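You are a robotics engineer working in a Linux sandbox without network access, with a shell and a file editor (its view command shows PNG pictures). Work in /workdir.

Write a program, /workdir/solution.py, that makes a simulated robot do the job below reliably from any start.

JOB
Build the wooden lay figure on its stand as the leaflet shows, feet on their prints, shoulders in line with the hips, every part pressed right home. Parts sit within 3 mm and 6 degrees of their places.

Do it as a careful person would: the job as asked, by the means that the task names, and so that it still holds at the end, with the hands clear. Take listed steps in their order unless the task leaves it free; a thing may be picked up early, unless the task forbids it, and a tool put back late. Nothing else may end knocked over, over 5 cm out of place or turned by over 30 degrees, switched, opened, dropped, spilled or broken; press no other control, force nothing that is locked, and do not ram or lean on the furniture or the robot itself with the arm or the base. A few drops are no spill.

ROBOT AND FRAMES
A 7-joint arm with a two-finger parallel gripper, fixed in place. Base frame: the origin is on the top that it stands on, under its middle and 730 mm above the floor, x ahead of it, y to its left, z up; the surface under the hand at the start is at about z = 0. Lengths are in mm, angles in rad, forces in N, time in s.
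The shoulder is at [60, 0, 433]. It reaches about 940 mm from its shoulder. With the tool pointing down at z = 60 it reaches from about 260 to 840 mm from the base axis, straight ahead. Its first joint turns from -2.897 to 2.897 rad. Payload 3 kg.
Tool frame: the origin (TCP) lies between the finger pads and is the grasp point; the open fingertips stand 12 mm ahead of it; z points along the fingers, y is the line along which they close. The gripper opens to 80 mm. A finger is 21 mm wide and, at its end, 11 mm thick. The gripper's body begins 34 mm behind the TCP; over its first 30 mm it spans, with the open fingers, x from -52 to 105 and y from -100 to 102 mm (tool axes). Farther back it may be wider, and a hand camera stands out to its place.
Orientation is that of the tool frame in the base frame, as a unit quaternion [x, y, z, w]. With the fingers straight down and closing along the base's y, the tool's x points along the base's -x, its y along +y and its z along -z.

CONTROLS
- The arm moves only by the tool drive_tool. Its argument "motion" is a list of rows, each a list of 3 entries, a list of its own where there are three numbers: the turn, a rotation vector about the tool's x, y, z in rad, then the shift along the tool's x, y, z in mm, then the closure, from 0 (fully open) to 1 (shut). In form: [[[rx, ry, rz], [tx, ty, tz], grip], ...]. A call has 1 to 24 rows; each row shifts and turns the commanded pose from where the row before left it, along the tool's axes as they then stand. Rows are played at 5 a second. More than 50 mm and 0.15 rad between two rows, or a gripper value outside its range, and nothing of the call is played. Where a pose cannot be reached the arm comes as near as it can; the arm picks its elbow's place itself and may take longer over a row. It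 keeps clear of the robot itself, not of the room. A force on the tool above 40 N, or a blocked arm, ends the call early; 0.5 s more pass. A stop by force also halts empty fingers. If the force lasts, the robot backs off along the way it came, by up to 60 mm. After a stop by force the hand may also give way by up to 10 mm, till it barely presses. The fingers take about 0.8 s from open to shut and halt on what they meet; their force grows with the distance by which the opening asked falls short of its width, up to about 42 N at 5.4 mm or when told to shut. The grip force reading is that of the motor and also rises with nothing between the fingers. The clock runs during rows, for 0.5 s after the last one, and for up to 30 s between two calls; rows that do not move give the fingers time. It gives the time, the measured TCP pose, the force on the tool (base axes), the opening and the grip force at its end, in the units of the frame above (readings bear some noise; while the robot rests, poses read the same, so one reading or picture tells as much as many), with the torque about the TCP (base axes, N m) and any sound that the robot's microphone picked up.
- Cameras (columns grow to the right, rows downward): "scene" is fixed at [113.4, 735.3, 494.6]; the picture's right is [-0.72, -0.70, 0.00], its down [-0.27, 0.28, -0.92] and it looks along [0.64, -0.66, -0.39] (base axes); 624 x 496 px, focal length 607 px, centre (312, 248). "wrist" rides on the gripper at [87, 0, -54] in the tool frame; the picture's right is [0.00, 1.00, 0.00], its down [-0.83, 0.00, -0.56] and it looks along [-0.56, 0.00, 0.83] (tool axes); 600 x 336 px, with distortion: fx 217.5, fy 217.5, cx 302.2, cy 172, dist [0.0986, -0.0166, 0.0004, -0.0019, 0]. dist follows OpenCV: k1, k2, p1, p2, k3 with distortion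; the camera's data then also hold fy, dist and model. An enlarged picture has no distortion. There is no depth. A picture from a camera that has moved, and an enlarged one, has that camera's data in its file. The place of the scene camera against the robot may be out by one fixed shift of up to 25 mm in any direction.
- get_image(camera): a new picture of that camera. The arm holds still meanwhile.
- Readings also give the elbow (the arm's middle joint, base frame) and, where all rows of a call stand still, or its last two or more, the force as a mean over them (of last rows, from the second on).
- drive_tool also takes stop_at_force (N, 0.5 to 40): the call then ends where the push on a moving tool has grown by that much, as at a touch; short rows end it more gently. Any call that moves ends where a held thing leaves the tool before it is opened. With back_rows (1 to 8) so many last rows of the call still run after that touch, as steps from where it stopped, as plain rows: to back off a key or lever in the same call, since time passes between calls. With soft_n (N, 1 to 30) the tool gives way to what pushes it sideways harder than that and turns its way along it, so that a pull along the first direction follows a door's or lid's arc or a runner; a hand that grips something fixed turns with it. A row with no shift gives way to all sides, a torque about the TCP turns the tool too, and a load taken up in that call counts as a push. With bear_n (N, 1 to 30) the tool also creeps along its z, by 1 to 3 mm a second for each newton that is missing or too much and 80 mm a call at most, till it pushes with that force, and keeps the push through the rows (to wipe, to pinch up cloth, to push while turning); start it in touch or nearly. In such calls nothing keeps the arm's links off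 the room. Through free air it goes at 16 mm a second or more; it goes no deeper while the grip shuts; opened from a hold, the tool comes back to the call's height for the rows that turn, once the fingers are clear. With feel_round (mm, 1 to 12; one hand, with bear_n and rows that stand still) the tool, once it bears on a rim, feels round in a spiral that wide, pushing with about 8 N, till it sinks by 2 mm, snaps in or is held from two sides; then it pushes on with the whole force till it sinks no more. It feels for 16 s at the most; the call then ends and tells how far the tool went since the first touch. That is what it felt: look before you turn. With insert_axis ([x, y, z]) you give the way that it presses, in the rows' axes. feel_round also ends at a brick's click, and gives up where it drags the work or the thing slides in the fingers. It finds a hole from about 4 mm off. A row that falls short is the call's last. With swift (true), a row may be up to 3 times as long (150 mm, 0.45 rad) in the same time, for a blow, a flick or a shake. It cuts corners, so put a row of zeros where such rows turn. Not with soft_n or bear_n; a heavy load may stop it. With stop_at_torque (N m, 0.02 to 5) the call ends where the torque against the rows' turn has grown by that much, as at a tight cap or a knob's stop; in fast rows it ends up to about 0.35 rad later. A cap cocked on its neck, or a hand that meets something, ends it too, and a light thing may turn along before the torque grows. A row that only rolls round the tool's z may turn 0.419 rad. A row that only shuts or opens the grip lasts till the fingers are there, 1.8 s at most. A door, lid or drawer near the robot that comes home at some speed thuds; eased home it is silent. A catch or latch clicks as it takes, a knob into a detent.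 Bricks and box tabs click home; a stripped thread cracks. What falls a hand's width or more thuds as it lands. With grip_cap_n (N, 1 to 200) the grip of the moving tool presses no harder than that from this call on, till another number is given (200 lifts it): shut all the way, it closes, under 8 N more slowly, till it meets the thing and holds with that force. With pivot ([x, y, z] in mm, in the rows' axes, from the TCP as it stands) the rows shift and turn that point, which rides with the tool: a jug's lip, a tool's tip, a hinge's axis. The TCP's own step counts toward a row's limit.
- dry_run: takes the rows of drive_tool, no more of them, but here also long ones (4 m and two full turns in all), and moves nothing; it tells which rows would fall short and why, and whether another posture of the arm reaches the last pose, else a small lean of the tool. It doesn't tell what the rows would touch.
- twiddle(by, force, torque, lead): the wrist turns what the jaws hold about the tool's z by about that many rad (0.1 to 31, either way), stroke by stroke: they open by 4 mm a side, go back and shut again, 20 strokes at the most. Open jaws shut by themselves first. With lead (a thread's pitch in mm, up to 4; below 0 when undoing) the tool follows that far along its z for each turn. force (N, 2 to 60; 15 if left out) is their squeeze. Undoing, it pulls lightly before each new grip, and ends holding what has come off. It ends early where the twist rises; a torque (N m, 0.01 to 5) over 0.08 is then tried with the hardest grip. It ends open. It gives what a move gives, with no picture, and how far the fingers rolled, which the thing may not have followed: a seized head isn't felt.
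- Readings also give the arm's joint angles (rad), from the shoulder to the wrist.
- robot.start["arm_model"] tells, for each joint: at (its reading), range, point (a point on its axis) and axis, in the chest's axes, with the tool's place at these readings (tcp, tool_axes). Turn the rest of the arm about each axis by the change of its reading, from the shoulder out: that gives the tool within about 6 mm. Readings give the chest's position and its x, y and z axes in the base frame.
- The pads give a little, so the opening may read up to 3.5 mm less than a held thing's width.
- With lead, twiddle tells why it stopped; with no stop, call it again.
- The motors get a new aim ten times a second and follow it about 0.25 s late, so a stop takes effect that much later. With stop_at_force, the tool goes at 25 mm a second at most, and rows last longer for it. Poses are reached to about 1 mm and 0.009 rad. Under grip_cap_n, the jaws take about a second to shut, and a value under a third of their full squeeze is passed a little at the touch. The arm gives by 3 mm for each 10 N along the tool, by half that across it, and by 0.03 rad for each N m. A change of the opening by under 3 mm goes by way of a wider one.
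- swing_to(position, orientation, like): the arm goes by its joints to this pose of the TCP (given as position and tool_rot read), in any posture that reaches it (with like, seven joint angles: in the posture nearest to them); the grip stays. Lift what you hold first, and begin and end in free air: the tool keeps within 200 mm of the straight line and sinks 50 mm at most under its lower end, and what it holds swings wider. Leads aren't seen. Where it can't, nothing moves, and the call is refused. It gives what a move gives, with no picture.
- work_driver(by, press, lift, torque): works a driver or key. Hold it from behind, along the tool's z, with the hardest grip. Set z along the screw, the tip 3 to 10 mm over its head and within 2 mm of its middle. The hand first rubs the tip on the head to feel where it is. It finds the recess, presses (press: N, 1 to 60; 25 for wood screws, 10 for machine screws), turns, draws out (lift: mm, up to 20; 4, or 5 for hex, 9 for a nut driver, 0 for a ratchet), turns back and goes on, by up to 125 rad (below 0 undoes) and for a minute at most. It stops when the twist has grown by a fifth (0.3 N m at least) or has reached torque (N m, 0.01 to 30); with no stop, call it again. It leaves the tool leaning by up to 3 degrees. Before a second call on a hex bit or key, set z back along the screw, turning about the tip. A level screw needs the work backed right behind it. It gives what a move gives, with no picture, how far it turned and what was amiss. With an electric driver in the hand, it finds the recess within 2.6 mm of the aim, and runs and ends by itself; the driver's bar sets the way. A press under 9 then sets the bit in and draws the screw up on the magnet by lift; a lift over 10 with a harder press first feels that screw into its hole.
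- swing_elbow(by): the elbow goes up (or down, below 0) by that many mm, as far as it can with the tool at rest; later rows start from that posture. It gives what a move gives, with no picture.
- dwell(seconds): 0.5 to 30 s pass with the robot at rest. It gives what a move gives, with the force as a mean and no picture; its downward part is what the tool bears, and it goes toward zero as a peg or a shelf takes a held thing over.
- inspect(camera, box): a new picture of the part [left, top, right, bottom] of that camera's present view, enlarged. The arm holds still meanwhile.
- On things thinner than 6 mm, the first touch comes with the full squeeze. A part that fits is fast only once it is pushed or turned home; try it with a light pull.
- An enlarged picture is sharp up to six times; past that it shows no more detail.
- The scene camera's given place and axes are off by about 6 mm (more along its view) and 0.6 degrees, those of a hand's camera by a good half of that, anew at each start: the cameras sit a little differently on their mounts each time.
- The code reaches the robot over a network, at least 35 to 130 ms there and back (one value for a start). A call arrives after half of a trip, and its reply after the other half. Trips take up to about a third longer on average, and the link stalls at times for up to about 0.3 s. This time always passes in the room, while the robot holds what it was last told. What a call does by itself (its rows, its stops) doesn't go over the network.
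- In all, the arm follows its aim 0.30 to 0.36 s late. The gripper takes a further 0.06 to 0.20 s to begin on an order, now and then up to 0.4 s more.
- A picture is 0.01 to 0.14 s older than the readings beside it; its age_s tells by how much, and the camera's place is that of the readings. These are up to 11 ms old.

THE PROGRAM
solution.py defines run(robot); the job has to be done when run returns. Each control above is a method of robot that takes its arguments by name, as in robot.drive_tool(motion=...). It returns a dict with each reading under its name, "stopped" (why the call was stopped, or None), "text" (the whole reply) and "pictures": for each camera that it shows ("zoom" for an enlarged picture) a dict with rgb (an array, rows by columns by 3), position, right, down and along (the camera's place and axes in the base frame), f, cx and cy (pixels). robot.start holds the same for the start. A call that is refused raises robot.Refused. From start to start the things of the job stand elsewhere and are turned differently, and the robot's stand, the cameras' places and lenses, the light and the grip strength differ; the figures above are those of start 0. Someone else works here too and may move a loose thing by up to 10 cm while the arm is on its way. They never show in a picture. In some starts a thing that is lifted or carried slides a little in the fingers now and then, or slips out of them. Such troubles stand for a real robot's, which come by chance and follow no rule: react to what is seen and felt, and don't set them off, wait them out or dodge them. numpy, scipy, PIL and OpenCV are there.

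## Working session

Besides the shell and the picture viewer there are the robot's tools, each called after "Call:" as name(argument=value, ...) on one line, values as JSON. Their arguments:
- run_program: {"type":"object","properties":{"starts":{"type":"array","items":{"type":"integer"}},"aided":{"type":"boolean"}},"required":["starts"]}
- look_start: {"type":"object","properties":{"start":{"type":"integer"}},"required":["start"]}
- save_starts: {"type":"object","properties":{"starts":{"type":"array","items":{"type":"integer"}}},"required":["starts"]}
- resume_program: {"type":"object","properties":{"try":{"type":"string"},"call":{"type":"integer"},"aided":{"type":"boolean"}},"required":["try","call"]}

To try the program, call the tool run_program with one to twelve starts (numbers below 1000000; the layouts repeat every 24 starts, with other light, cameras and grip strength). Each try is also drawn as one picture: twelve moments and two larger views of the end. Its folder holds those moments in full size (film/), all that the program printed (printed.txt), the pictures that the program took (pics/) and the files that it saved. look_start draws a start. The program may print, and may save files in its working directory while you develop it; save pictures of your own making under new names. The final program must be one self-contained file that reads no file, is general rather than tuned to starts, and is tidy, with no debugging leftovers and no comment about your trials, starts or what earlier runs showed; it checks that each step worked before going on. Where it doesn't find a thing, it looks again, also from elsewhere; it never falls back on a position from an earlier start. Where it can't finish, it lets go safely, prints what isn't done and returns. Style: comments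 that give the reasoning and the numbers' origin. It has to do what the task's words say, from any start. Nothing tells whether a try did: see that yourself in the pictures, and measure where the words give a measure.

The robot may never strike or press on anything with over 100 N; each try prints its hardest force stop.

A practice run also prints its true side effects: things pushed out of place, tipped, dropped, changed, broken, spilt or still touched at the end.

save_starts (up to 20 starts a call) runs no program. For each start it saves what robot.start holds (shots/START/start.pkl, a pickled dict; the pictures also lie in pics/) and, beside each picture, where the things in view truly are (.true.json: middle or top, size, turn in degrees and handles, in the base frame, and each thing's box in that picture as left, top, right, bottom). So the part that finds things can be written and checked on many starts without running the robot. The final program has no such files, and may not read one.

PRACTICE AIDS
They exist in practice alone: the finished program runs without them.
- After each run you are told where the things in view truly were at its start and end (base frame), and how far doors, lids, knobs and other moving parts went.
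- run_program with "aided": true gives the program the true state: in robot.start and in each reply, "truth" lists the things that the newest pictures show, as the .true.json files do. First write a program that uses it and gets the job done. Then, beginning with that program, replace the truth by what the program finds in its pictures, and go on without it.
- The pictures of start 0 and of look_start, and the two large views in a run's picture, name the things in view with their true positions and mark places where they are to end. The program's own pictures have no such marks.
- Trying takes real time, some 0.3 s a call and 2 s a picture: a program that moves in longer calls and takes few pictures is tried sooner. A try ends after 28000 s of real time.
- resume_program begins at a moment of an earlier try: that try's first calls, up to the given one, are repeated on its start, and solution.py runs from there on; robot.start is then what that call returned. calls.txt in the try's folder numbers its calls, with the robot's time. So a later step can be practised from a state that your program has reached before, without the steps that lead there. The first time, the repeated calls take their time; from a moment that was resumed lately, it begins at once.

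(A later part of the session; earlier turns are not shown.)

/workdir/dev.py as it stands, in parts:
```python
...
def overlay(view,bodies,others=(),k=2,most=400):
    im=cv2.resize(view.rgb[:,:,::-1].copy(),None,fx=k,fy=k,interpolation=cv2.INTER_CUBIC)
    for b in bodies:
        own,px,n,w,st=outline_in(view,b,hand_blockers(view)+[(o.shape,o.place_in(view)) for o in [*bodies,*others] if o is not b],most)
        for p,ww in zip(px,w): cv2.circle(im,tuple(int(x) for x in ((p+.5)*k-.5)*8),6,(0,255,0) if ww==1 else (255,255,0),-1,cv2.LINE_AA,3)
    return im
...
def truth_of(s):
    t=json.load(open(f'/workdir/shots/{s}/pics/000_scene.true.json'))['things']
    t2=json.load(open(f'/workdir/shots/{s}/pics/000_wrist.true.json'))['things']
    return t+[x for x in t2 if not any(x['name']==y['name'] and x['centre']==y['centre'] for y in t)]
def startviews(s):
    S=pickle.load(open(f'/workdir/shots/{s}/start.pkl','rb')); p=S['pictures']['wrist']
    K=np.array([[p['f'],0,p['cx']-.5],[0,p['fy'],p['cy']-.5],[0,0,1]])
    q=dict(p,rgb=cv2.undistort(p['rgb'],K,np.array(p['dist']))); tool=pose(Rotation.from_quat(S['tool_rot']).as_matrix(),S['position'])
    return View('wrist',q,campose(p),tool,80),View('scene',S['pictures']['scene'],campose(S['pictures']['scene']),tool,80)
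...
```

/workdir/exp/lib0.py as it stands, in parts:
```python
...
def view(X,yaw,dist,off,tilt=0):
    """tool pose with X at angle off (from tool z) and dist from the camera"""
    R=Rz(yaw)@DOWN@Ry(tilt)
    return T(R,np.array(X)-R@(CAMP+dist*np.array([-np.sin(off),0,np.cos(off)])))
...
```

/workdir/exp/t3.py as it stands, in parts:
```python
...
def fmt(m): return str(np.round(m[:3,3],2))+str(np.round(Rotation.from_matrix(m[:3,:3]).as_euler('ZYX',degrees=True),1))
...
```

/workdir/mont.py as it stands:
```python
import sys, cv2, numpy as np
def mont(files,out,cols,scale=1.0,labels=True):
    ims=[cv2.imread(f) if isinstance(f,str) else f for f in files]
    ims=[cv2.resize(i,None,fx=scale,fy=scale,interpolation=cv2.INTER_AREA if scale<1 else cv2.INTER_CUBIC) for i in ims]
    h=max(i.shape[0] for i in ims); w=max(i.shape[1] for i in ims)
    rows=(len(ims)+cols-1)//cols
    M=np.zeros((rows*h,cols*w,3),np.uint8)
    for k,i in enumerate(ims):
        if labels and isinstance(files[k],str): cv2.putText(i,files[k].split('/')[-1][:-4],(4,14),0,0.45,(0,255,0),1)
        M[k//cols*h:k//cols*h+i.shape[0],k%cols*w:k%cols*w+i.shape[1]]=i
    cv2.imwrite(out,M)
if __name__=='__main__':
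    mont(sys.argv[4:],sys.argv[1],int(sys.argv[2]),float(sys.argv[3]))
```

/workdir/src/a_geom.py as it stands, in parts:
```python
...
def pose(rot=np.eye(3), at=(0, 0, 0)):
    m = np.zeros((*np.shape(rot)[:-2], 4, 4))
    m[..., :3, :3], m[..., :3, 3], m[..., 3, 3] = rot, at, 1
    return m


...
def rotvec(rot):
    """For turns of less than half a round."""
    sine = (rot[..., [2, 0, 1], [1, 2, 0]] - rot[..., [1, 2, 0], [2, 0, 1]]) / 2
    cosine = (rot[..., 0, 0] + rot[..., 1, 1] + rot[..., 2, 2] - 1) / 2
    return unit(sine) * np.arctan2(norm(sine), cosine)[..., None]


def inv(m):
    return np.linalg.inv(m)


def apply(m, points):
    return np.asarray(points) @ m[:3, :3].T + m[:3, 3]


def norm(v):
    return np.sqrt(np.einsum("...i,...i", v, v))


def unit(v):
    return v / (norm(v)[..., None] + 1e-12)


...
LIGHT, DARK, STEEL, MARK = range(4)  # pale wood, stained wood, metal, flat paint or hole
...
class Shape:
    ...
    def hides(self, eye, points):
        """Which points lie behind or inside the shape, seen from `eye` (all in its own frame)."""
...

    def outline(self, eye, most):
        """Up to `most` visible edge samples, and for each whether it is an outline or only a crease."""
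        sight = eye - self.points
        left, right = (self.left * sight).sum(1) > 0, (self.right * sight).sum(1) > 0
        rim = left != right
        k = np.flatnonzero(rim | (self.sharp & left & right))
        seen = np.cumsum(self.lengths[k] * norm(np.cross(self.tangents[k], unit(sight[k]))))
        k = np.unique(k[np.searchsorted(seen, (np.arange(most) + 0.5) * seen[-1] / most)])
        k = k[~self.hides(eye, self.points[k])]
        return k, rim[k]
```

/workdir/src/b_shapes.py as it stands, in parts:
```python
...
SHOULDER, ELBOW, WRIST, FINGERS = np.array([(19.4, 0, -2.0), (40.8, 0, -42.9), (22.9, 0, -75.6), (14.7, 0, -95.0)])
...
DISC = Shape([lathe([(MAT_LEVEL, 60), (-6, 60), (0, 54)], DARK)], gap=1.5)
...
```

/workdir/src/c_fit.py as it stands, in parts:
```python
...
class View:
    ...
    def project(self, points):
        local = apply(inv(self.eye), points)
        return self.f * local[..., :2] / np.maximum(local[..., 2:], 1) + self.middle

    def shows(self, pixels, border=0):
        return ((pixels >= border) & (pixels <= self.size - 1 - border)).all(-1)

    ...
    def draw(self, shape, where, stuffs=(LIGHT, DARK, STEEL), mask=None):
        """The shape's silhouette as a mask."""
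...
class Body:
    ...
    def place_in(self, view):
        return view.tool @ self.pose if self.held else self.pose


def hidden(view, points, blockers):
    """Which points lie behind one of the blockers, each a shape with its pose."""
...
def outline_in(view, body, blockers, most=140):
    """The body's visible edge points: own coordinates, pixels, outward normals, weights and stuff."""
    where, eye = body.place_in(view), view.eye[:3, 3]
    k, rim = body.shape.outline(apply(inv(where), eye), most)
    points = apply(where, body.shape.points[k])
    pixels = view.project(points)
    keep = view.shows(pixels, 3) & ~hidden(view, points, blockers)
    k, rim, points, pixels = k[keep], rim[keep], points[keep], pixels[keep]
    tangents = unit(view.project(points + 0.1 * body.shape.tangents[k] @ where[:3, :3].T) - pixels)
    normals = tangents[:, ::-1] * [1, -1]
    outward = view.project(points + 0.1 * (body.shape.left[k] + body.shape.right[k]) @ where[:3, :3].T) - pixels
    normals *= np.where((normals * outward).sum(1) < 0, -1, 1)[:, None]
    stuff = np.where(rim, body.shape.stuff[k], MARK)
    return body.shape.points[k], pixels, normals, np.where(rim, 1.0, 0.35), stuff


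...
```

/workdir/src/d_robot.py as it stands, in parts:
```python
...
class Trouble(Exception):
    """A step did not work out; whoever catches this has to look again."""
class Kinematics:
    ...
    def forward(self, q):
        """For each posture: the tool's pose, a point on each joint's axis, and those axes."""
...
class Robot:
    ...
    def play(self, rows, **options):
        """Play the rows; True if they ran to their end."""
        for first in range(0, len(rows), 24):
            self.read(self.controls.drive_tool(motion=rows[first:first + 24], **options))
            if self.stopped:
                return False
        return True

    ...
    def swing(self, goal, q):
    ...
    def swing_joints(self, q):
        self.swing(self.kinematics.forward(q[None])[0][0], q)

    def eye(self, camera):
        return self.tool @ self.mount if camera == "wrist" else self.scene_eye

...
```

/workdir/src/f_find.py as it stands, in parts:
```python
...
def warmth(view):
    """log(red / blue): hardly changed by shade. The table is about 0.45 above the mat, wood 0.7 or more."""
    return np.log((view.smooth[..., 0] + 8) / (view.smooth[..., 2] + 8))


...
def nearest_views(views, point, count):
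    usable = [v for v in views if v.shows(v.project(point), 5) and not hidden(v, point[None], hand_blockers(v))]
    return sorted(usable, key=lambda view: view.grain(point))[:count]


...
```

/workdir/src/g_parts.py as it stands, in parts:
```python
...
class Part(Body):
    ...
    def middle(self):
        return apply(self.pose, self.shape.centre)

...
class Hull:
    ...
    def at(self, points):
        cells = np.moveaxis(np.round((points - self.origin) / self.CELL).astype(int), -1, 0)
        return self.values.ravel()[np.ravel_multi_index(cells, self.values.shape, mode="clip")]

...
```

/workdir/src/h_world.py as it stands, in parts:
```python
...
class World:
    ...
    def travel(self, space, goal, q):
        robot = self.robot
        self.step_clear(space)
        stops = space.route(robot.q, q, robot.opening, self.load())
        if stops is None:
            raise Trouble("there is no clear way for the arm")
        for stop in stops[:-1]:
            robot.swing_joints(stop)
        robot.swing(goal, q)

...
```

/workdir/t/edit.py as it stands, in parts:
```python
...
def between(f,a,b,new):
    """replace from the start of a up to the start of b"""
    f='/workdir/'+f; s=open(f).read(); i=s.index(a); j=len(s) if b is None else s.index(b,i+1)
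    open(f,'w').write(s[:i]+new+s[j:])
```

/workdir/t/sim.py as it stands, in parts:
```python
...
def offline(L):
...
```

```bash
cd /workdir; cat exp/t2.py; cat t/sim.py t/sim2.py t/ev.py t/edit.py; cat build.sh; cat dev.py | head -60
```

```text
# ---- dev tail
import pickle, time, traceback, builtins
np.set_printoptions(suppress=True, precision=2, linewidth=170)
def fmt(m): return str(np.round(m[:3,3],2))+str(np.round(Rotation.from_matrix(m[:3,:3]).as_euler('ZYX',degrees=True),1))
def dumpv(vs): return [dict(name=v.name,pic=dict(jpg=cv2.imencode('.jpg',v.rgb,[1,95])[1],f=v.f,cx=v.middle[0]+.5,cy=v.middle[1]+.5),eye=v.eye,tool=v.tool,opening=v.opening) for v in vs]
_run=run
MOST_SETBACKS=4
def run(controls):
    G={'calls':0,'truth':{},'clock':0}; D={'ev':[],'start':{k:v for k,v in controls.start.items()}}
    def state(w): return dict(bench=w.bench,stand=w.stand,leaflet=w.leaflet,table=w.table,built=list(w.built),loose=[(p.kind,p.pose,p.sure) for p in w.loose or []],strays=w.strays,held=w.held and (w.held.kind,w.held.pose),tool=w.robot.tool,q=w.robot.q,opening=w.robot.opening,mount=w.robot.mount,scene_eye=w.robot.scene_eye,shunned=list(w.shunned))
    def P(*a): print('#%d t%.0f'%(G['calls'],G['clock']),*a)
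    class Spy:
        def __getattr__(s,n):
            f=getattr(controls,n)
            if n in('start','Refused'): return f
            def g(**k):
                G['calls']+=1
                try: r=f(**k)
                except controls.Refused as e: P('  REFUSED',n,str(e)[:200]); raise
                G['clock']=r.get('clock',G['clock'])
                if n=='inspect' and r.get('truth'): G['truth']=r['truth']; D['ev'].append(('truth',G['calls'],r['truth']))
                extra=[l for l in r['text'].splitlines() if l.startswith('heard') or 'short' in l]
                if n=='inspect':
                    if extra: P('    . inspect',extra)
                else:
                    if r['stopped'] or extra or norm(np.array(r['force']))>3 and not G.get('pressing'): P('    .',n,(r['stopped'] or '')[:50],'F',r['force'],'w',r['grip_width'],extra)
                return r
            return g
    def wrap(cls,name,after=None,before=None):
        f=getattr(cls,name)
        def g(self,*a,**k):
            if before: before(self,*a,**k)
            t=time.process_time(); r=f(self,*a,**k)
            if after: after(self,r,time.process_time()-t,*a,**k)
            return r
        setattr(cls,name,g)
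    def tl(m): return np.degrees(np.arccos(np.clip(-m[2,2],-1,1)))
    views=[]
    wrap(Robot,'look',lambda s,r,t,*a,**k:views.append(r))
    def dump(tag,w): D['ev'].append((tag,G['calls'],state(w),dumpv(views))); views.clear()
    wrap(World,'calibrate_wrist',lambda w,r,t:(P('bench',fmt(w.bench)),dump('cal',w)))
    wrap(World,'find_leaflet',lambda w,r,t:(P('leaflet',w.leaflet is not None),dump('leaflet',w)))
    wrap(World,'survey',lambda w,r,t:(P('survey %.0fs'%t,len(w.loose),'of',len(w.wanted()),'strays',len(w.strays),' '.join('%s%s%s%s'%(p.kind,'' if p.sure else '?','' if p.pose[2,2]>.95 else '_',np.round(p.middle()[:2]).astype(int)) for p in w.loose)),dump('survey',w)))
    wrap(World,'align_scene',lambda w,r,t:(P('scene',w.scene_aligned,np.round(w.robot.scene_eye[:3,3]-controls.start['pictures']['scene']['position'],1)),dump('scene',w)))
    wrap(World,'refit',lambda w,r,t,p:(P('  refit %.2f'%r.support,np.round(r.middle()-p.middle(),1)),dump('refit',w)))
    def bf(b,m):
        P('FETCH',m.part.kind,np.round(m.part.middle()),'cost %.1f w%.0f c%d,%d t%d>%d skew %.0f to'%(m.cost,m.width,m.contact[0],m.contact[2],tl(m.take.tool),tl(m.leave.tool),np.degrees(norm(rotvec(inv(m.first)@m.final)))),np.round(m.leave.place[:3,3])); dump('fetch',b.world)
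    wrap(Builder,'fetch',lambda b,r,t,m:P('  lifted w',b.robot.opening),bf)
    def am(b,r,t,at_figure=False):
        h=b.world.held; d=h.pose@b.move.final
        P('  measure %.2f'%h.support,'slide',np.round(apply(d,b.move.contact)-b.move.contact,1),np.round(np.degrees(rotvec(d)),1),'w',b.robot.opening,('fig %.2f stand %s y%.1f'%(b.figure_support,np.round((inv(b.world.bench)@b.world.stand)[:3,3],1),np.degrees(heading(inv(b.world.bench)@b.world.stand)))) if at_figure else ''); dump('measure',b.world)
    wrap(Builder,'measure',am)
    def tru(b):
        w=b.world; b.robot.look(camera='scene'); o=[]
        for t in (G['truth']['things'] if isinstance(G['truth'],dict) and 'things' in G['truth'] else G['truth']):
            c=apply(inv(w.stand),t['centre'])
            if norm(c[:2])<50 and c[2]>0 and w.built[-1][0] in t['name']: o.append('%s%s y%.1f t%.1f'%(t['name'].split()[-1],np.round(c,1),(t['yaw']-np.degrees(heading(w.stand)))%360-180,t.get('tilt',0)))
        P('  TRUE',' | '.join(o))
    wrap(Builder,'mount',lambda b,r,t,s,h:(P('  HOME',b.world.built[-1][0],len(b.world.built),'latched',b.robot.latched),G['truth'] and tru(b)),lambda b,s,h:P('  mount cost %.1f tilt %.0f'%(s.cost,tl(s.tool))))
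    wrap(Builder,'press',lambda *a:G.update(pressing=0),lambda *a:G.update(pressing=1))
    wrap(Builder,'set_down',None,lambda b,s:P('  PARK',fmt(s.place)))
    wrap(Builder,'choose',lambda b,r,t:t>15 and P('choose cpu %.0f'%t))
    wrap(Builder,'clear_ahead',lambda b,r,t:t>1 and P('ahead cpu %.0f'%t,r and r.part.kind))
    adv=Builder.advance
    def advance(b):
        G['b']=b
        try: adv(b)
        except Trouble: dump('trouble',b.world); P('TROUBLE'); raise
    Builder.advance=advance
    try: _run(Spy())
    except Exception: print(traceback.format_exc())
    finally:
        dump('end',G['b'].world); P('END built',len(G['b'].world.built),'cpu %.0f'%time.process_time()); pickle.dump(D,open('log.pkl','wb')); print("\n"*2500)
from dev import *
import os
class C: pass
def offline(L):
    c=C(); c.start=pickle.load(open(f'shots/{L}/start.pkl','rb')); c.start.setdefault('stopped',None); c.start.setdefault('text','')
    w=World(Robot(c)); T=truth_of(L); nm=lambda t:t['name'].split()[-1].replace('ball','waist').replace('piece','neck')
    st=([t for t in T if nm(t)=='stand']+[dict(t,centre=apply(shift(*t['centre'])@turn(np.radians(t['yaw']-180)*EZ),[0,-10,0])) for t in T if nm(t)=='mat'])[0]; w.bench=shift(*st['centre'][:2],28)@turn(np.radians(st['yaw']-180)*EZ)
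    w.stand=w.bench
    lf=([t for t in T if nm(t)=='leaflet']+[dict(centre=apply(w.bench,[0,-301,0]),yaw=st['yaw'])])[0]; w.leaflet=shift(*lf['centre'][:2],0)@turn(np.radians(lf['yaw']-180)*EZ)@shift(0,96.5,0)
    w.table=np.array([[-710,-480],[440,220.]])
    if os.path.exists(f't/parts{L}.pkl'): w.loose=[Part(k,p) for k,p in pickle.load(open(f't/parts{L}.pkl','rb'))]
    else:
        w.loose=[]
        for t in T:
            k=nm(t)
            if k not in SHAPES: continue
            if k=='arm':
                if t['tilt']<10: w.loose.append(Part(k,min((w.bench@s for s in RACK_SLOTS),key=lambda p:norm(p[:3,3]-t['centre']))))
                else: w.loose.append(Part(k,shift(*t['centre'])@turn(np.radians(t['yaw'])*EZ)@turn(np.pi/2*EX)@shift(*-SHAPES[k].centre)))
            else: w.loose.append(Part(k,shift(*t['centre'])@turn(np.radians(t['yaw']-180)*EZ)@shift(*-SHAPES[k].centre)))
    return w
def desc(m):
    if not np.isfinite(m.cost): return 'NONE'
    tl=lambda s:np.degrees(np.arccos(-s.tool[2,2]))
    return '%.1f w%.0f c%d,%d t%d>%d'%(m.cost,m.width,m.contact[0],m.contact[2],tl(m.take),tl(m.leave))
def advance(w,kind):
    for k,homes in STEPS:
        if k==kind: break
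        w.built+=[(k,h) for h in homes]; w.loose=[p for p in w.loose if p.kind!=k]
def topview(w,extra=(),k=.62):
    sp=w.space(); P=sp.columns.T; im=np.zeros((int(1150*k),int(950*k),3),np.uint8)
    f=lambda p:np.clip(np.c_[(p[:,0]-50)*k,(750-p[:,1])*k].astype(int),0,[im.shape[1]-1,im.shape[0]-1])
    P=P[np.argsort(P[:,2])]; c=cv2.applyColorMap(np.clip(P[:,2]*.8+30,0,255).astype(np.uint8)[:,None],cv2.COLORMAP_TURBO)[:,0]
    u=f(P); im[u[:,1],u[:,0]]=c
    for p in w.loose: cv2.putText(im,p.kind,tuple((f(p.middle()[None])[0]+[8,-8]).tolist()),0,.4,(255,255,255))
    for e in extra:
        for q in f(e): cv2.circle(im,tuple(q.tolist()),1,(255,0,255))
    return im
if __name__=='__main__':
  for L in map(int,sys.argv[1:]):
    w=offline(L); o=[]; t0=time.time()
    for kind,homes in STEPS:
        homes=list(homes)
        while homes:
            P=[p for p in w.loose if p.kind==kind]
            if not P: o.append(kind+' missing'); w.built.append((kind,homes.pop())); continue
            t=time.time(); M=[Move(p,source_of(w,p),homes_of(w,p,homes)) for p in P]; m=max(M,key=lambda m:m.cost)
            if m.cost>2.5: o.append('%s@%s %s (%.0fs)'%(kind,np.round(m.part.middle()[:2]).astype(int),desc(m),time.time()-t))
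            k=0 if m.cost==np.inf else int(np.argmin([norm((w.bench@h-m.leave.place)[:3,3]) for h in homes]))
            w.built.append((kind,homes.pop(k))); w.loose.remove(m.part)
    print(L,'%.0fs'%(time.time()-t0),' | '.join(o),flush=True)
from t.sim import *
def play(w,verbose=True):
    b=Builder.__new__(Builder); b.world=w; b.robot=w.robot; b.looked_ahead=False; o=[]
    for n in range(22):
        kind,homes=w.due()
        if not kind: break
        if not any(p.kind==kind for p in w.loose): o.append(kind+' missing'); w.built.append((kind,homes[0])); continue
        t=time.time()
        try: m=b.clear_ahead() or b.choose()
        except Trouble as e:
            p=next(p for p in w.loose if p.kind==kind); o.append('**FAIL %s@%s (%.0fs)'%(kind,np.round(p.middle()[:2]).astype(int),time.time()-t)); w.loose.remove(p); w.built.append((kind,homes[0])); continue
        h=min(homes,key=lambda h:norm((w.stand@h-m.leave.place)[:3,3])); home=m.part.kind==kind and norm((w.stand@h-m.leave.place)[:3,3])<1
        if m.cost>3 or not home: o.append('%s%s@%s %s (%.0fs)'%('' if home else 'PARK ',m.part.kind,np.round(m.part.middle()[:2]).astype(int),desc(m),time.time()-t))
        w.loose.remove(m.part)
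        if home: w.built.append((kind,h))
        else: w.loose.append(Part(m.part.kind,m.leave.place))
    return o
if __name__=='__main__':
  for L in map(int,sys.argv[1:]):
    t0=time.time(); o=play(offline(L)); print(L,'%.0fs'%(time.time()-t0),' | '.join(o),flush=True)
from dev import *
class C: pass
def events(r): return getlog(r)['ev']
def world_of(r,st,D=None):
    D=D or getlog(r); c=C(); c.start=D['start']; w=World(Robot(c)); R=w.robot
    R.tool,R.q,R.opening,R.mount,R.scene_eye=st['tool'],st['q'],st['opening'],st['mount'],st['scene_eye']
    w.bench,w.leaflet,w.table,w.strays,w.shunned=st['bench'],st['leaflet'],st['table'],st['strays'],st['shunned']
    w.stand=st.get('stand',st['bench'])
    w.built=[(k,next(h for kk,hs in STEPS for h in hs if kk==k and np.allclose(h,p))) for k,p in st['built']]
    w.loose=[]
    for k,p,s in st['loose']: w.loose.append(Part(k,p)); w.loose[-1].sure=s
    if st['held']: w.held=Part(*st['held'],IN_HAND,np.array([0,0,2.5]))
    return w
def at(r,call,tag=None):
    D=getlog(r); e=next(e for e in D['ev'] if e[0]!='truth' and e[1]>=call and (tag is None or e[0]==tag)); return world_of(r,e[2],D),undump(e[3])
if __name__=='__main__':
    r=sys.argv[1]; ims=[]
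    for c in sys.argv[2:]:
        w,V=at(r,int(c)); B=[w.figure(FIXED)]+([w.held] if w.held else [])+w.loose
        ims+=[overlay(v,B,k=720/v.size[0]) for v in V[-3:]]
    mont(ims,'v/a.jpg',2,1)
def sub(f,a,b,n=1):
    f='/workdir/'+f; s=open(f).read(); assert s.count(a)>=1,(f,a)
    assert n!=1 or s.count(a)==1,(f,a,s.count(a))
    open(f,'w').write(s.replace(a,b))
def between(f,a,b,new):
    """replace from the start of a up to the start of b"""
    f='/workdir/'+f; s=open(f).read(); i=s.index(a); j=len(s) if b is None else s.index(b,i+1)
    open(f,'w').write(s[:i]+new+s[j:])
#!/bin/bash
cd /workdir; cat src/*.py $1 > solution.py; python3 -m py_compile solution.py && wc -l solution.py
import pickle,glob,sys,time
def load(*mods):
    for m in mods: exec(compile(open(glob.glob(f'/workdir/src/{m}*.py')[0]).read(),m,'exec'),globals())
load(*[f[len('/workdir/src/'):][:2] for f in sorted(glob.glob('/workdir/src/*.py'))])
np.set_printoptions(suppress=True,precision=2,linewidth=170)
from mont import mont
def campose(p):
    U,_,V=np.linalg.svd(np.c_[p['right'],p['down'],p['along']]); return pose(U@V,p['position'])
MOUNT0=pose(Rotation.from_euler('ZYX',[90,0,-34.2],degrees=True).as_matrix(),[87,0,-54])
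def logviews(run,mount=MOUNT0,sfix=np.eye(4)):
    out=[]
    for l in pickle.load(open(glob.glob(f'/workdir/runs/{run}*/log.pkl')[0],'rb')):
        C=campose(l['pic']); tool=l['pose'].copy()
        if l['cam']=='wrist': tool[:3,:3]=C[:3,:3]@MOUNT0[:3,:3].T; C=tool@mount
        else: C=C@sfix
        v=View(l['cam'],l['pic'],C,tool,l['w']); v.tag=l['tag']; out.append(v)
    return out
def overlay(view,bodies,others=(),k=2,most=400):
    im=cv2.resize(view.rgb[:,:,::-1].copy(),None,fx=k,fy=k,interpolation=cv2.INTER_CUBIC)
    for b in bodies:
        own,px,n,w,st=outline_in(view,b,hand_blockers(view)+[(o.shape,o.place_in(view)) for o in [*bodies,*others] if o is not b],most)
        for p,ww in zip(px,w): cv2.circle(im,tuple(int(x) for x in ((p+.5)*k-.5)*8),6,(0,255,0) if ww==1 else (255,255,0),-1,cv2.LINE_AA,3)
    return im
def fmt(m): return str(np.round(m[:3,3],2))+str(np.round(Rotation.from_matrix(m[:3,:3]).as_euler('ZYX',degrees=True),2))
def shapefit(make,x0,groups,rounds=(1.5,1,.7,.5),sig=1.0):
    """groups: list of (body, views). Alternates pose fits and a shape step."""
    x=np.array(x0,float); sig=np.broadcast_to(sig,x.shape)
    for s in rounds:
        sh=Shape(make(x)); A=[];r=[];W=[]
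        alt=[Shape(make(x+.1*e*np.minimum(sig,1)),gap=.25) for e in np.eye(len(x))]; base=Shape(make(x),gap=.25)
        for g,(b,vs) in enumerate(groups):
            b.shape=sh; fit([b],vs,[s,s*.7])
            for v in vs:
                own,px,n,w,st=outline_in(v,b,hand_blockers(v),300)
                if len(own)<5: continue
                mm=norm(apply(b.place_in(v),b.shape.centre)-v.eye[:3,3])/v.f
                off,stg=v.edges_across(px,n,int(s/mm)+2,st); off=off*mm
                sc=stg*np.exp(-.5*(off/(.6*s))**2); j=sc.argmax(1); o=off[np.arange(len(j)),j]; ww=w*sc.max(1)
                def dist(shape,P):
                    e=apply(inv(P),v.eye[:3,3]); sight=e-shape.points
                    l,rr=(shape.left*sight).sum(1)>0,(shape.right*sight).sum(1)>0
                    k=np.flatnonzero((l!=rr)|(shape.sharp&l&rr))
                    q=v.project(apply(P,shape.points[k])); t=unit(v.project(apply(P,shape.points[k]+.1*shape.tangents[k]))-q)
                    i=cKDTree(np.c_[q*mm,.15*shape.points[k]]).query(np.c_[px*mm,.15*own])[1]
                    nn=t[i,::-1]*[1,-1]; nn*=np.sign((nn*n).sum(1))[:,None]
                    return ((q[i]-px)*nn).sum(1)*mm
                P=b.place_in(v); d0=dist(base,P)
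                J=np.zeros((len(own),len(x)+6*len(groups)))
                for i,a in enumerate(alt): J[:,i]=np.clip((dist(a,P)-d0)/(.1*min(sig[i],1)),-60*(sig[i]<.2)-2,60*(sig[i]<.2)+2)
                for i in range(6):
                    e=np.zeros(6); e[i]=1e-3; J[:,len(x)+6*g+i]=((v.project(apply(P@step(e),own))-px)*n).sum(1)*mm/1e-3
                A.append(J);r.append(o);W.append(ww)
        A=np.vstack(A);r=np.concatenate(r);W=np.concatenate(W)/(.15**2)/3
        pr=np.r_[1/sig**2,np.concatenate([1/b.doubt**2 for b,_ in groups])]
        d=np.linalg.solve(A.T@(A*W[:,None])+np.diag(pr),A.T@(W*r)-np.r_[(x-x0)/sig**2,np.zeros(6*len(groups))])
        x+=d[:len(x)]
        for g,(b,_) in enumerate(groups): b.pose=b.pose@step(d[len(x)+6*g:][:6])
    sh=Shape(make(x))
    for b,vs in groups: b.shape=sh; fit([b],vs,[.5,.5])
    print('rms %.3f'%np.sqrt((W*r*r).sum()/W.sum()),'support',np.array([b.support for b,_ in groups]),'x',np.round(x,2).tolist())
```

```bash
cd /workdir; sleep 420; cat v/s0.txt v/s1.txt | sort -n | cut -c1-400
```

```text
                           ~~~~~~~^^^
       ~~~~~~~~~~~~~~~~~~~~~~~~~~~~~~~~~~~~~~~~~~~~~~~~~~~~~~~~~~~~~~~~~~~~~~~~~~~~~~~~~~~~~~~~~~~~~~~~~~~~~~~~~~~~~~~~~~~~~~~~~~~~~~~~~~~~~~~~~~~~~~~~~~~~~^^^
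    st=([t for t in T if nm(t)=='stand']+[dict(t,centre=apply(shift(*t['centre'])@turn(np.radians(t['yaw']-180)*EZ),[0,-10,0])) for t in T if nm(t)=='mat'])[0]; w.bench=shift(*st['centre'][:2],28)@turn(np.radians(st['yaw']-180)*EZ)
    t0=time.time(); o=play(offline(L)); print(L,'%.0fs'%(time.time()-t0),' | '.join(o),flush=True)
  File "/workdir/t/sim.py", line 7, in offline
  File "/workdir/t/sim2.py", line 20, in <module>
0 66s PARK head@[872 150] 1.0 w25 c0,2 t23>23 (22s)
IndexError: list index out of range
Traceback (most recent call last):
1 120s foot@[655 587] 5.2 w5 c0,11 t23>24 (49s) | foot@[441 596] 3.9 w15 c-6,11 t56>34 (2s)
2 355s pelvis@[251 114] 3.7 w5 c-3,10 t13>34 (9s) | PARK arm@[423 204] 5.6 w15 c3,7 t13>15 (29s) | PARK arm@[240 417] 1.3 w15 c0,7 t0>0 (31s) | PARK arm@[431 269] 1.3 w15 c0,7 t0>0 (26s) | PARK arm@[240 417] 1.3 w15 c0,7 t0>0 (29s) | PARK arm@[431 269] 1.3 w15 c0,7 t0>0 (20s) | PARK arm@[240 417] 1.3 w15 c0,7 t0>0 (21s) | PARK arm@[431 269] 1.3 w15 c0,7 t0>0 (19s) | PARK arm@[240 417] 1.3 w15 c0,7
3 349s PARK arm@[ 276 -114] 1.8 w15 c-3,7 t15>15 (23s) | PARK arm@[465 125] 1.5 w15 c0,7 t0>0 (20s) | PARK arm@[315 125] 1.5 w15 c0,7 t0>0 (18s) | PARK arm@[465 125] 1.5 w15 c0,7 t0>0 (20s) | PARK arm@[315 125] 1.5 w15 c0,7 t0>0 (17s) | PARK arm@[465 125] 1.5 w15 c0,7 t0>0 (20s) | PARK arm@[315 125] 1.5 w15 c0,7 t0>0 (17s) | PARK arm@[465 125] 1.5 w15 c0,7 t0>0 (18s) | PARK arm@[315 125] 1.5 w15 c
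4 80s **FAIL arm@[275 275] (8s)
```

```bash
cd /workdir; ls runs | tail -20; sed -n 1,60p runs/025_start0/calls.txt | cut -c1-150; sed -n 60,140p dev.py
```

```text
014_start9
015_start9
016_start21
017_start21
018_start21
019_start21
020_start21
021_start21
022_start0
022_start19
022_start21
022_start9
023_start0
024_start0
025_start0
025_start19
025_start21
025_start9
026_start0
027_start21
1 0.1 s inspect
2 0.7 s inspect
3 3.9 s swing_to
4 4.0 s inspect
5 6.0 s swing_to
6 6.1 s inspect
7 8.4 s swing_to
8 8.5 s inspect
9 13.4 s swing_to
10 13.5 s inspect
11 14.7 s swing_to
12 17.4 s swing_to
13 17.5 s inspect
14 26.0 s swing_to
15 26.1 s inspect
16 29.1 s swing_to
17 29.2 s inspect
18 34.5 s swing_to
19 34.7 s inspect
20 36.7 s swing_to
21 36.8 s inspect
22 39.8 s swing_to
23 40.0 s inspect
24 43.4 s swing_to
25 43.6 s inspect
26 47.4 s swing_to
27 47.5 s inspect
28 49.2 s swing_to
29 49.4 s inspect
30 54.5 s swing_to
31 54.7 s inspect
32 56.2 s swing_to
33 56.3 s inspect
34 58.2 s swing_to
35 58.3 s inspect
36 60.1 s swing_to
37 60.2 s inspect
38 62.1 s swing_to
39 62.2 s inspect
40 64.4 s swing_to
41 64.5 s inspect
42 96.1 s swing_to
43 96.2 s inspect
44 97.6 s swing_to
45 97.7 s inspect
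46 99.3 s swing_to
47 99.5 s inspect
48 110.2 s inspect
49 110.3 s inspect
50 124.1 s drive_tool
51 126.9 s swing_to
52 127.0 s inspect
53 131.0 s drive_tool
54 131.1 s inspect
55 133.3 s drive_tool
56 134.5 s drive_tool
57 135.7 s drive_tool
58 136.9 s drive_tool
59 138.4 s drive_tool
60 139.8 s drive_tool
    print('rms %.3f'%np.sqrt((W*r*r).sum()/W.sum()),'support',np.array([b.support for b,_ in groups]),'x',np.round(x,2).tolist())
    return x
def stadium(w,y0,y1,n=10):
    a=np.linspace(0,np.pi,n+1); return np.r_[np.c_[w*np.cos(a),y1-w+w*np.sin(a)],np.c_[-w*np.cos(a),y0+w-w*np.sin(a)]]
import json
def truth_of(s):
    t=json.load(open(f'/workdir/shots/{s}/pics/000_scene.true.json'))['things']
    t2=json.load(open(f'/workdir/shots/{s}/pics/000_wrist.true.json'))['things']
    return t+[x for x in t2 if not any(x['name']==y['name'] and x['centre']==y['centre'] for y in t)]
def startviews(s):
    S=pickle.load(open(f'/workdir/shots/{s}/start.pkl','rb')); p=S['pictures']['wrist']
    K=np.array([[p['f'],0,p['cx']-.5],[0,p['fy'],p['cy']-.5],[0,0,1]])
    q=dict(p,rgb=cv2.undistort(p['rgb'],K,np.array(p['dist']))); tool=pose(Rotation.from_quat(S['tool_rot']).as_matrix(),S['position'])
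    return View('wrist',q,campose(p),tool,80),View('scene',S['pictures']['scene'],campose(S['pictures']['scene']),tool,80)
def tri(vp):
    A=np.zeros((3,3));b=np.zeros(3)
    for v,p in vp:
        d=unit(v.rays(np.array(p,float))); M=np.eye(3)-np.outer(d,d); A+=M; b+=M@v.eye[:3,3]
    return np.linalg.solve(A,b)
def undump(L): return [View(d['name'],dict(d['pic'],rgb=cv2.imdecode(d['pic']['jpg'],1)) if 'jpg' in d['pic'] else d['pic'],d['eye'],d['tool'],d['opening']) for d in L]
def getlog(r): return pickle.load(open(glob.glob(f'/workdir/runs/{r}/log.pkl')[0],'rb'))
```

```bash
cd /workdir; pkill -f sim2.py; cat > t/ls.py <<'E'
from t.sim import *
for L in range(24):
    T=truth_of(L); nm=lambda t:t['name'].split()[-1]
    st=[t for t in T if nm(t) in('stand','mat')]
    print(L,os.path.exists(f't/parts{L}.pkl'),len(T),[(nm(t),t['centre'][:2],t['yaw']) for t in st],[(nm(t),t['centre'],t.get('tilt')) for t in T if t.get('tilt',0)>10 and nm(t)!='leaflet'])
E
./py t/ls.py; ls shots; ls t
```

```text
0 False 16 [('stand', [630.0, 100.0], 180.0), ('mat', [630.0, 110.0], -180.0)] []
1 True 15 [('stand', [481.0, 339.0], -135.0), ('mat', [474.0, 346.0], -135.0)] [('foot', [441.0, 596.0, 8.0], 93)]
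2 True 16 [('stand', [410.0, 410.0], -135.0), ('mat', [403.0, 417.0], -135.0)] [('pelvis', [251.0, 113.0, 24.0], 18), ('arm', [423.0, 205.0, 14.0], 88)]
3 False 15 [('mat', [580.0, 10.0], 180.0), ('stand', [580.0, 0.0], 180.0)] [('pelvis', [300.0, -174.0, 24.0], 13), ('arm', [276.0, -114.0, 12.0], 92), ('ball', [564.0, 193.0, 17.0], 28)]
4 True 15 [('stand', [339.0, 410.0], -135.0), ('mat', [332.0, 417.0], -135.0)] [('arm', [275.0, 275.0, 33.0], 115)]
5 False 13 [] []
6 False 15 [('stand', [480.0, 200.0], 180.0), ('mat', [480.0, 210.0], -180.0)] []
7 True 16 [('stand', [580.0, 100.0], -180.0), ('mat', [580.0, 110.0], -180.0)] [('arm', [506.0, -6.0, 33.0], 115)]
8 True 16 [('stand', [530.0, 150.0], -180.0), ('mat', [530.0, 160.0], -180.0)] [('pelvis', [686.0, 344.0, 23.0], 19), ('arm', [240.0, 128.0, 15.0], 87), ('piece', [197.0, 104.0, 7.0], 93)]
9 True 16 [('stand', [480.0, 200.0], 180.0), ('mat', [480.0, 210.0], -180.0)] [('pelvis', [650.0, 396.0, 23.0], 17), ('piece', [483.0, 395.0, 7.0], 93)]
10 False 15 [('stand', [580.0, 100.0], -180.0), ('mat', [580.0, 110.0], -180.0)] [('arm', [494.0, -24.0, 14.0], 88)]
11 False 16 [('stand', [580.0, 100.0], 180.0), ('mat', [580.0, 110.0], -180.0)] [('ball', [632.0, 294.0, 16.0], 26)]
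12 False 16 [('stand', [340.0, 481.0], -135.0), ('mat', [332.0, 488.0], -135.0)] [('ball', [166.0, 582.0, 16.0], 31)]
13 False 16 [('stand', [480.0, 100.0], 180.0), ('mat', [480.0, 110.0], -180.0)] []
14 True 16 [('stand', [580.0, 50.0], 180.0), ('mat', [580.0, 60.0], -180.0)] [('foot', [481.0, 241.0, 20.0], 21), ('chest', [240.0, 16.0, 16.0], 93)]
15 True 16 [('stand', [339.0, 339.0], -135.0), ('mat', [332.0, 346.0], -135.0)] [('pelvis', [289.0, 556.0, 25.0], 20), ('arm', [307.0, 200.0, 15.0], 87), ('head', [249.0, 265.0, 20.0], 84)]
16 False 13 [] []
17 True 15 [('stand', [481.0, 339.0], -135.0), ('mat', [474.0, 346.0], -135.0)] [('arm', [401.0, 245.0, 15.0], 87), ('ball', [434.0, 49.0, 17.0], 29)]
18 False 14 [] []
19 False 16 [('stand', [630.0, 100.0], 180.0), ('mat', [630.0, 110.0], -180.0)] [('foot', [824.0, 297.0, 19.0], 15)]
20 False 15 [('stand', [580.0, 150.0], 180.0), ('mat', [580.0, 160.0], -180.0)] []
21 False 16 [('stand', [481.0, -339.0], 135.0), ('mat', [488.0, -332.0], 135.0)] []
22 False 15 [('stand', [580.0, 100.0], 180.0), ('mat', [580.0, 110.0], -180.0)] []
23 True 15 [('stand', [530.0, 100.0], 180.0), ('mat', [530.0, 110.0], -180.0)] []
0
1
10
11
12
13
14
15
16
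17
18
19
2
20
21
22
23
3
4
5
6
7
8
9
__init__.py
a.py
b.py
c.py
cache.py
d.py
e.py
edit.py
ev.py
f.py
g.py
h.py
i.py
j.py
k.py
l.py
ls.py
m.py
m2.py
parts1.pkl
parts14.pkl
parts15.pkl
parts17.pkl
parts2.pkl
parts23.pkl
parts4.pkl
parts7.pkl
parts8.pkl
parts9.pkl
plate.pkl
sc.py
sc2.py
sim.py
sim2.py
tr.py
```

```bash
cd /workdir; cat t/k.py; cat mont.py; cat > t/n.py <<'E'
from t.sim import *
ims=[]
for L in (4,7):
    w=offline(L); p=[p for p in w.loose if p.kind=='arm' and p.pose[2,2]<.9][0]
    print(L,fmt(inv(w.bench)@p.pose),[np.round(apply(inv(w.bench)@p.pose,x),1) for x in (SHOULDER,ELBOW,WRIST,FINGERS,[0,0,0],[0,0,-15])])
    print([(q.kind,np.round(apply(inv(w.bench),q.middle()))) for q in w.loose if norm(q.middle()-p.middle())<170])
    V=startviews(L)
    for v in V:
        im=overlay(v,[p],k=4); c=(v.project(p.middle())*4).astype(int); c=np.clip(c,[240,200],np.array(im.shape[1::-1])-[240,200])
        ims.append(im[c[1]-200:c[1]+200,c[0]-240:c[0]+240])
mont(ims,'v/a.jpg',2,1)
E
./py t/n.py
```

```text
from t.sim import *
CASES=[(1,'neck',(351,53)),(1,'chest',(310,120)),(2,'pelvis',(251,114)),(2,'arm',(423,204)),(3,'arm',(276,-114)),(4,'arm',(275,275)),(6,'neck',(244,54)),(8,'arm',(240,128)),(8,'neck',(197,104)),(14,'chest',(241,16)),(23,'chest',(172,103)),(7,'arm',(506,-6))]
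for L,kind,near in CASES[int(sys.argv[1])::2]:
    w=offline(L); advance(w,kind); p=min((p for p in w.loose if p.kind==kind),key=lambda p:norm(p.middle()[:2]-near))
    t=time.time(); m=Move(p,source_of(w,p),homes_of(w,p,dict(STEPS)[kind]),7); t1=time.time()
    n=Move(p,source_of(w,p),parking_for(w,p),12)
    print(L,kind,'direct',desc(m),'%.0fs'%(t1-t),'park',desc(n),'%.0fs'%(time.time()-t1),(np.round(n.leave.place[:3,[2,3]].T,0).ravel(),n.take.empty[1],'skew %.0f'%np.degrees(norm(rotvec(inv(n.first)@n.final)))) if n.cost<99 else '',flush=True)
import sys, cv2, numpy as np
def mont(files,out,cols,scale=1.0,labels=True):
    ims=[cv2.imread(f) if isinstance(f,str) else f for f in files]
    ims=[cv2.resize(i,None,fx=scale,fy=scale,interpolation=cv2.INTER_AREA if scale<1 else cv2.INTER_CUBIC) for i in ims]
    h=max(i.shape[0] for i in ims); w=max(i.shape[1] for i in ims)
    rows=(len(ims)+cols-1)//cols
    M=np.zeros((rows*h,cols*w,3),np.uint8)
    for k,i in enumerate(ims):
        if labels and isinstance(files[k],str): cv2.putText(i,files[k].split('/')[-1][:-4],(4,14),0,0.45,(0,255,0),1)
        M[k//cols*h:k//cols*h+i.shape[0],k%cols*w:k%cols*w+i.shape[1]]=i
    cv2.imwrite(out,M)
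if __name__=='__main__':
    mont(sys.argv[4:],sys.argv[1],int(sys.argv[2]),float(sys.argv[3]))
4 [-92.09 -40.69   6.12][-166.66   65.77 -177.45] [array([-101.6,  -42.9,  -10.8]), array([-146.8,  -51.7,  -13.5]), array([-169. ,  -55.5,   16.2]), array([-183.1,  -58. ,   31.7]), array([-92.1, -40.7,   6.1]), array([-105.5,  -43.2,   12.3])]
[('arm', array([-151.,  -85.,   45.])), ('chest', array([-162.,   94.,    7.])), ('arm', array([-141.,  -50.,    5.])), ('head', array([   3., -112.,   -3.])), ('neck', array([-122., -147.,   -7.]))]
7 [ -29.6  -125.35    7.02][ 160.93   65.27 -175.16] [array([ -38.9, -121.9,   -9.8]), array([ -81.2, -103.7,  -12.2]), array([-101.2,  -93.8,   17.7]), array([-114.1,  -87.7,   33.3]), array([ -29.6, -125.3,    7. ]), array([ -42. , -119.7,   13.3])]
[('arm', array([-228.,  -85.,   45.])), ('chest', array([  11., -101.,    8.])), ('arm', array([ -75., -106.,    6.])), ('head', array([-214.,  -44.,   -2.])), ('waist', array([-138., -134.,   -5.]))]
```

View /workdir/v/a.jpg

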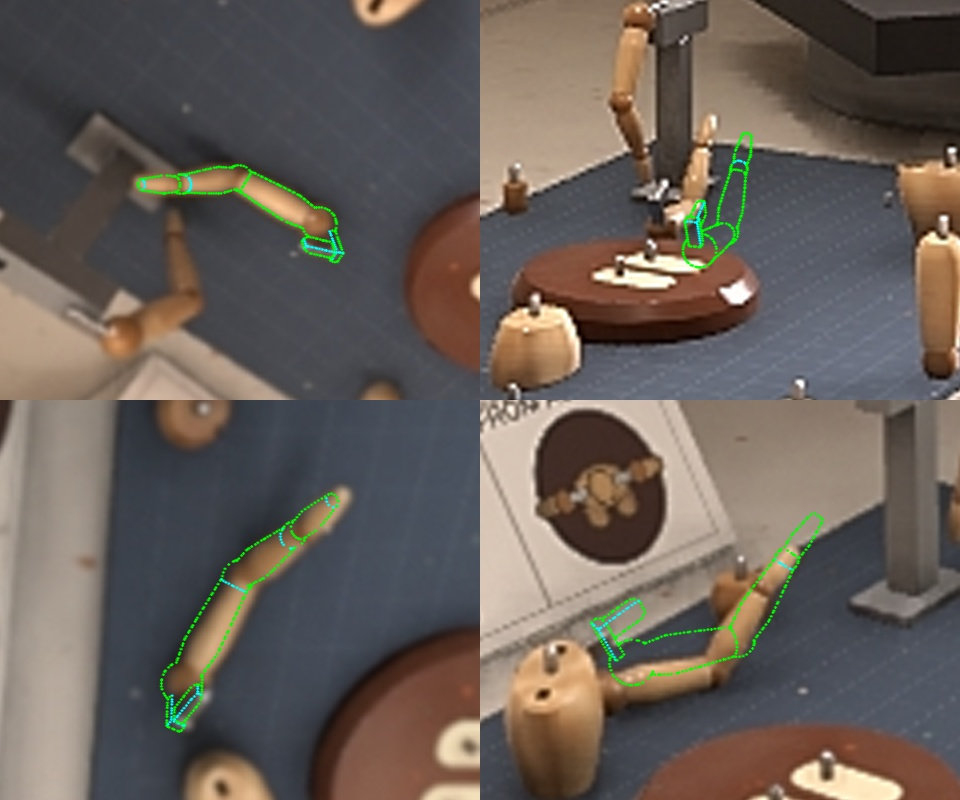

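```bash
cd /workdir; grep -h END runs/025*/printed.txt; grep -v '^$' runs/025_start19/printed.txt | cut -c1-190 | head -60; grep -h -m3 "heard" runs/025_start0/printed.txt
```

```text
#489 t828 END built 12 cpu 142
#149 t349 END built 1 cpu 165
#495 t800 END built 12 cpu 121
#481 t840 END built 11 cpu 190
#14 t21 bench [630.07  99.97  28.96][0. 0. 0.]
#20 t32 leaflet True
#40 t59 survey 32s 13 of 13 strays 0 arm[479  16] arm[402  16] chest[739 193] pelvis[680  -8] thigh[890  72] thigh[819  75] shin[777 267] head[515 -37] shin[579 249] foot[825 297] foot[581 1
#42 t59 scene True [-16.8  -5.9   1.7]
#42 t59 choose cpu 16
#42 t59 FETCH foot [825. 297.  20.] cost 3.5 w15 c3,8 t23>23 skew 0 to [645. 100.  29.]
#47 t120   refit 0.66 [-0.8  0.  -0.4]
#52 t131   lifted w 12.8
#54 t131   measure 0.61 slide [-0.5 -0.3  1.1] [-2.2 -0.7 -1.2] w 12.8 
#54 t131   mount cost 0.3 tilt 23
#55 t133     . swing_to the held thing left the tool; the commanded pose i F [1.7, 0.3, 0.1] w 0.0 []
#55 t133 TROUBLE
Setback: a swing was stopped (the held thing left the tool; the commanded pose is now the measured one).
#76 t168 survey 13s 13 of 13 strays 0 chest[739 193] pelvis[680  -8] thigh[889  72] thigh[819  75] shin[777 267] head[515 -38] shin[579 249] foot[580 199] waist[280 228] neck[378 243] arm[47
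#76 t168 choose cpu 18
#76 t168 FETCH foot [580. 199.  25.] cost 0.6 w15 c-3,5 t12>12 skew 0 to [615. 100.  29.]
#81 t205   refit 0.71 [-0.4  0.8 -0.3]
#86 t216   lifted w 14.4
#88 t216   measure 0.73 slide [-0.6 -0.3  1.2] [-0.  -0.8  1.8] w 14.4 
#88 t216   mount cost 0.2 tilt 13
#91 t220   measure 0.70 slide [-1.2 -0.4  1.5] [-0.  -0.3  1.5] w 14.4 
#94 t224   measure 0.67 slide [-1.3 -0.4  1.5] [-0.  -0.6  1.3] w 14.4 fig 0.60 stand [-0.8  0.2 -0.7] y-0.0
#100 t233     . drive_tool  F [-0.6, -1.0, 0.4] w 14.4 ['heard: snap']
      press -0.4 [-0.6 -1.   0.4] 1
      press -0.3 [-1.3 -0.4  5.4] 1
      press -0.3 [-3.1 -1.4  7.7] 1
#105 t242   HOME foot 1 latched 1
#106 t242   TRUE foot[-13.9   9.9  14.9] y0.1 t0.0
#106 t242 TROUBLE
Setback: the foot can't be gripped.
#128 t295 survey 10s 12 of 12 strays 0 chest[739 193] pelvis[679  -8] thigh[889  72] thigh[818  75] shin[777 267] head[515 -37] shin[579 249] waist[280 228] neck[378 243] foot_[889 194] arm[
#128 t295 TROUBLE
Setback: the foot can't be gripped.
#149 t349 survey 9s 12 of 12 strays 0 chest[739 193] pelvis[680  -8] thigh[889  72] thigh[819  75] shin[777 267] head[515 -38] shin[579 249] waist[280 228] neck[378 243] foot_[889 193] arm[4
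#149 t349 TROUBLE
Setback: the foot can't be gripped.
#149 t349 END built 1 cpu 165
#70 t156     . drive_tool  F [-2.4, -0.5, 2.4] w 14.7 ['heard: snap']
#74 t162     . drive_tool  F [0.6, 0.8, -0.6] w 30.5 ['heard: pop']
#98 t206     . drive_tool  F [-1.5, -0.3, 3.4] w 13.3 ['heard: snap']
```

```bash
cd /workdir; cp -r src src_bak1; cat > t/e1.py <<'E'
from t.edit import *
# outline sampled within the view
between('src/b_shapes.py','    def outline(self, eye, most):','\n\n# ----','''    def outline(self, eye):
        """The edge samples that face the eye, how long each looks, and whether it is an outline or only a crease."""
        sight = eye - self.points
        left, right = (self.left * sight).sum(1) > 0, (self.right * sight).sum(1) > 0
        k = np.flatnonzero((left != right) | (self.sharp & left & right))
        return k, self.lengths[k] * norm(np.cross(self.tangents[k], unit(sight[k]))), left[k] != right[k]
''')
between('src/c_fit.py','''    where, eye = body.place_in(view), view.eye[:3, 3]
    k, rim''','    tangents = unit(view.project','''    where = body.place_in(view)
    own_eye = apply(inv(where), view.eye[:3, 3])
    k, lengths, rim = body.shape.outline(own_eye)
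    points = apply(where, body.shape.points[k])
    pixels = view.project(points)
    run = np.cumsum(lengths * view.shows(pixels, 3))
    keep = np.unique(np.searchsorted(run, np.arange(0.5, most if run[-1] else 0) * run[-1] / most))  # evenly spread
    keep = keep[~body.shape.hides(own_eye, body.shape.points[k[keep]]) & ~hidden(view, points[keep], blockers)]
    k, rim, points, pixels = k[keep], rim[keep], points[keep], pixels[keep]
''')
# gentle carry
sub('src/d_robot.py','''    def eye(self, camera):''','''    def glide(self, q):
        """Go the way of a swing, but at 100 mm a second, so that a part that slips out isn't flung away."""
        postures = np.linspace(self.q, q, 400)
        tools = self.kinematics.forward(postures)[0]
        steps = inv(tools[:-1]) @ tools[1:]
        run = np.cumsum(np.maximum(norm(steps[:, :3, 3]) / 20, norm(rotvec(steps)) / 0.1))
        marks = np.r_[0, np.searchsorted(run, np.arange(1, run[-1])), len(run)]
        for first in range(0, len(marks) - 1, 16):
            leg = marks[first:first + 17]
            rows = [[rotvec(m).tolist(), m[:3, 3].tolist(), self.closure] for m in inv(tools[leg[:-1]]) @ tools[leg[1:]]]
            if not self.play(rows):
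                raise Trouble(f"a carry was stopped ({self.stopped})")
            if abs(self.q - postures[leg[-1]]).max() > 0.2:  # in rows the arm picks its elbow's place itself
                self.swing_joints(postures[leg[-1]])

    def eye(self, camera):''')
sub('src/h_world.py','''        for stop in stops[:-1]:
            robot.swing_joints(stop)
        robot.swing(goal, q)''','''        for stop in stops:
            if self.held:
                robot.glide(stop)
            elif stop is not stops[-1]:
                robot.swing_joints(stop)
        robot.swing(goal, q)''')
E
./py t/e1.py; cat > t/o.py <<'E'
from t.ev import *
ims=[]
for r,c in (('025_start0',100),('025_start9',100),('025_start21',100),('025_start19',120)):
    w,V=at(r,30,'survey'); 
    for v in nearest_views(V,w.stand[:3,3],3):
        p=v.project(w.stand[:3,3]).astype(int); p=np.clip(p,[100,75],v.size-[100,75])
        ims.append(cv2.resize(v.rgb[p[1]-75:p[1]+75,p[0]-100:p[0]+100,::-1],None,fx=1.6,fy=1.6))
        m=cv2.erode(v.draw(DISC,w.stand),np.ones((5,5)))>0
        s=v.smooth
        o=[np.percentile(s[m][:,1],[10,50,75]),np.percentile(warmth(v)[m],[10,50,90])]
        for k in ('neck','waist','head'):
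            q=[p for p in w.loose if p.kind==k][0]; mm=v.draw(q.shape,q.pose,(LIGHT,DARK))>0
            if mm.sum()>30: o+=[k,np.percentile(s[mm][:,1],[25,50,75]).round(),np.median(warmth(v)[mm]).round(2)]
        print(*o)
mont(ims,'v/a.jpg',3,1)
E
./py t/o.py
```

```text
[57.23 66.61 71.6 ] [0.29 0.64 0.79] neck [39. 56. 68.] 0.72 waist [62. 78. 91.] 0.77 head [131. 168. 198.] 0.35
[63.   74.19 83.26] [0.21 0.69 0.84] neck [52. 72. 90.] 0.56 waist [ 75.  91. 106.] 0.66 head [164. 217. 244.] 0.2
[51.21 74.26 88.94] [0.29 0.58 0.73] neck [36. 56. 67.] 0.48 waist [55. 68. 79.] 0.65 head [137. 177. 211.] 0.38
[54.18 67.94 74.32] [0.34 0.76 0.89] waist [ 71.  90. 106.] 0.88
[55.75 67.23 76.7 ] [0.37 0.73 0.85] neck [ 76. 132. 164.] 0.59 waist [ 61.  83. 100.] 0.76
[49.75 79.27 85.96] [0.21 0.68 0.82] neck [ 60. 122. 154.] 0.63 waist [ 69.  95. 139.] 0.55 head [132. 135. 144.] 0.21
[50.67 76.7  83.18] [0.18 0.62 0.76]
[ 35.52  72.84 102.34] [0.2  0.39 0.69] waist [ 50.  71. 111.] 0.42 head [52. 53. 60.] 0.12
[51.88 64.8  82.9 ] [0.27 0.51 0.68] neck [55. 72. 97.] 0.48 waist [ 65.  85. 111.] 0.52 head [ 76. 111. 145.] 0.44
[68.63 91.13 99.72] [0.18 0.65 0.82] head [101. 166. 204.] 0.51
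[ 75.67  98.92 107.73] [0.13 0.69 0.86] head [107. 149. 202.] 0.55
[51.66 61.3  75.56] [0.35 0.63 0.78] neck [ 65.  90. 116.] 0.44 waist [ 88. 110. 138.] 0.59 head [ 42.  50. 104.] 0.15Traceback (most recent call last):
  File "/workdir/t/e1.py", line 3, in <module>
    between('src/b_shapes.py','    def outline(self, eye, most):','\n\n# ----','''    def outline(self, eye):
    ~~~~~~~^^^^^^^^^^^^^^^^^^^^^^^^^^^^^^^^^^^^^^^^^^^^^^^^^^^^^^^^^^^^^^^^^^^^^^^^^^^^^^^^^^^^^^^^^^^^^^^^^^
            """The edge samples that face the eye, how long each looks, and whether it is an outline or only a crease."""
            ^^^^^^^^^^^^^^^^^^^^^^^^^^^^^^^^^^^^^^^^^^^^^^^^^^^^^^^^^^^^^^^^^^^^^^^^^^^^^^^^^^^^^^^^^^^^^^^^^^^^^^^^^^^^^
    ...<3 lines>...
            return k, self.lengths[k] * norm(np.cross(self.tangents[k], unit(sight[k]))), left[k] != right[k]
            ^^^^^^^^^^^^^^^^^^^^^^^^^^^^^^^^^^^^^^^^^^^^^^^^^^^^^^^^^^^^^^^^^^^^^^^^^^^^^^^^^^^^^^^^^^^^^^^^^
    ''')
    ^^^^
  File "/workdir/t/edit.py", line 7, in between
    f='/workdir/'+f; s=open(f).read(); i=s.index(a); j=len(s) if b is None else s.index(b,i+1)
                                         ~~~~~~~^^^
ValueError: substring not found
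```

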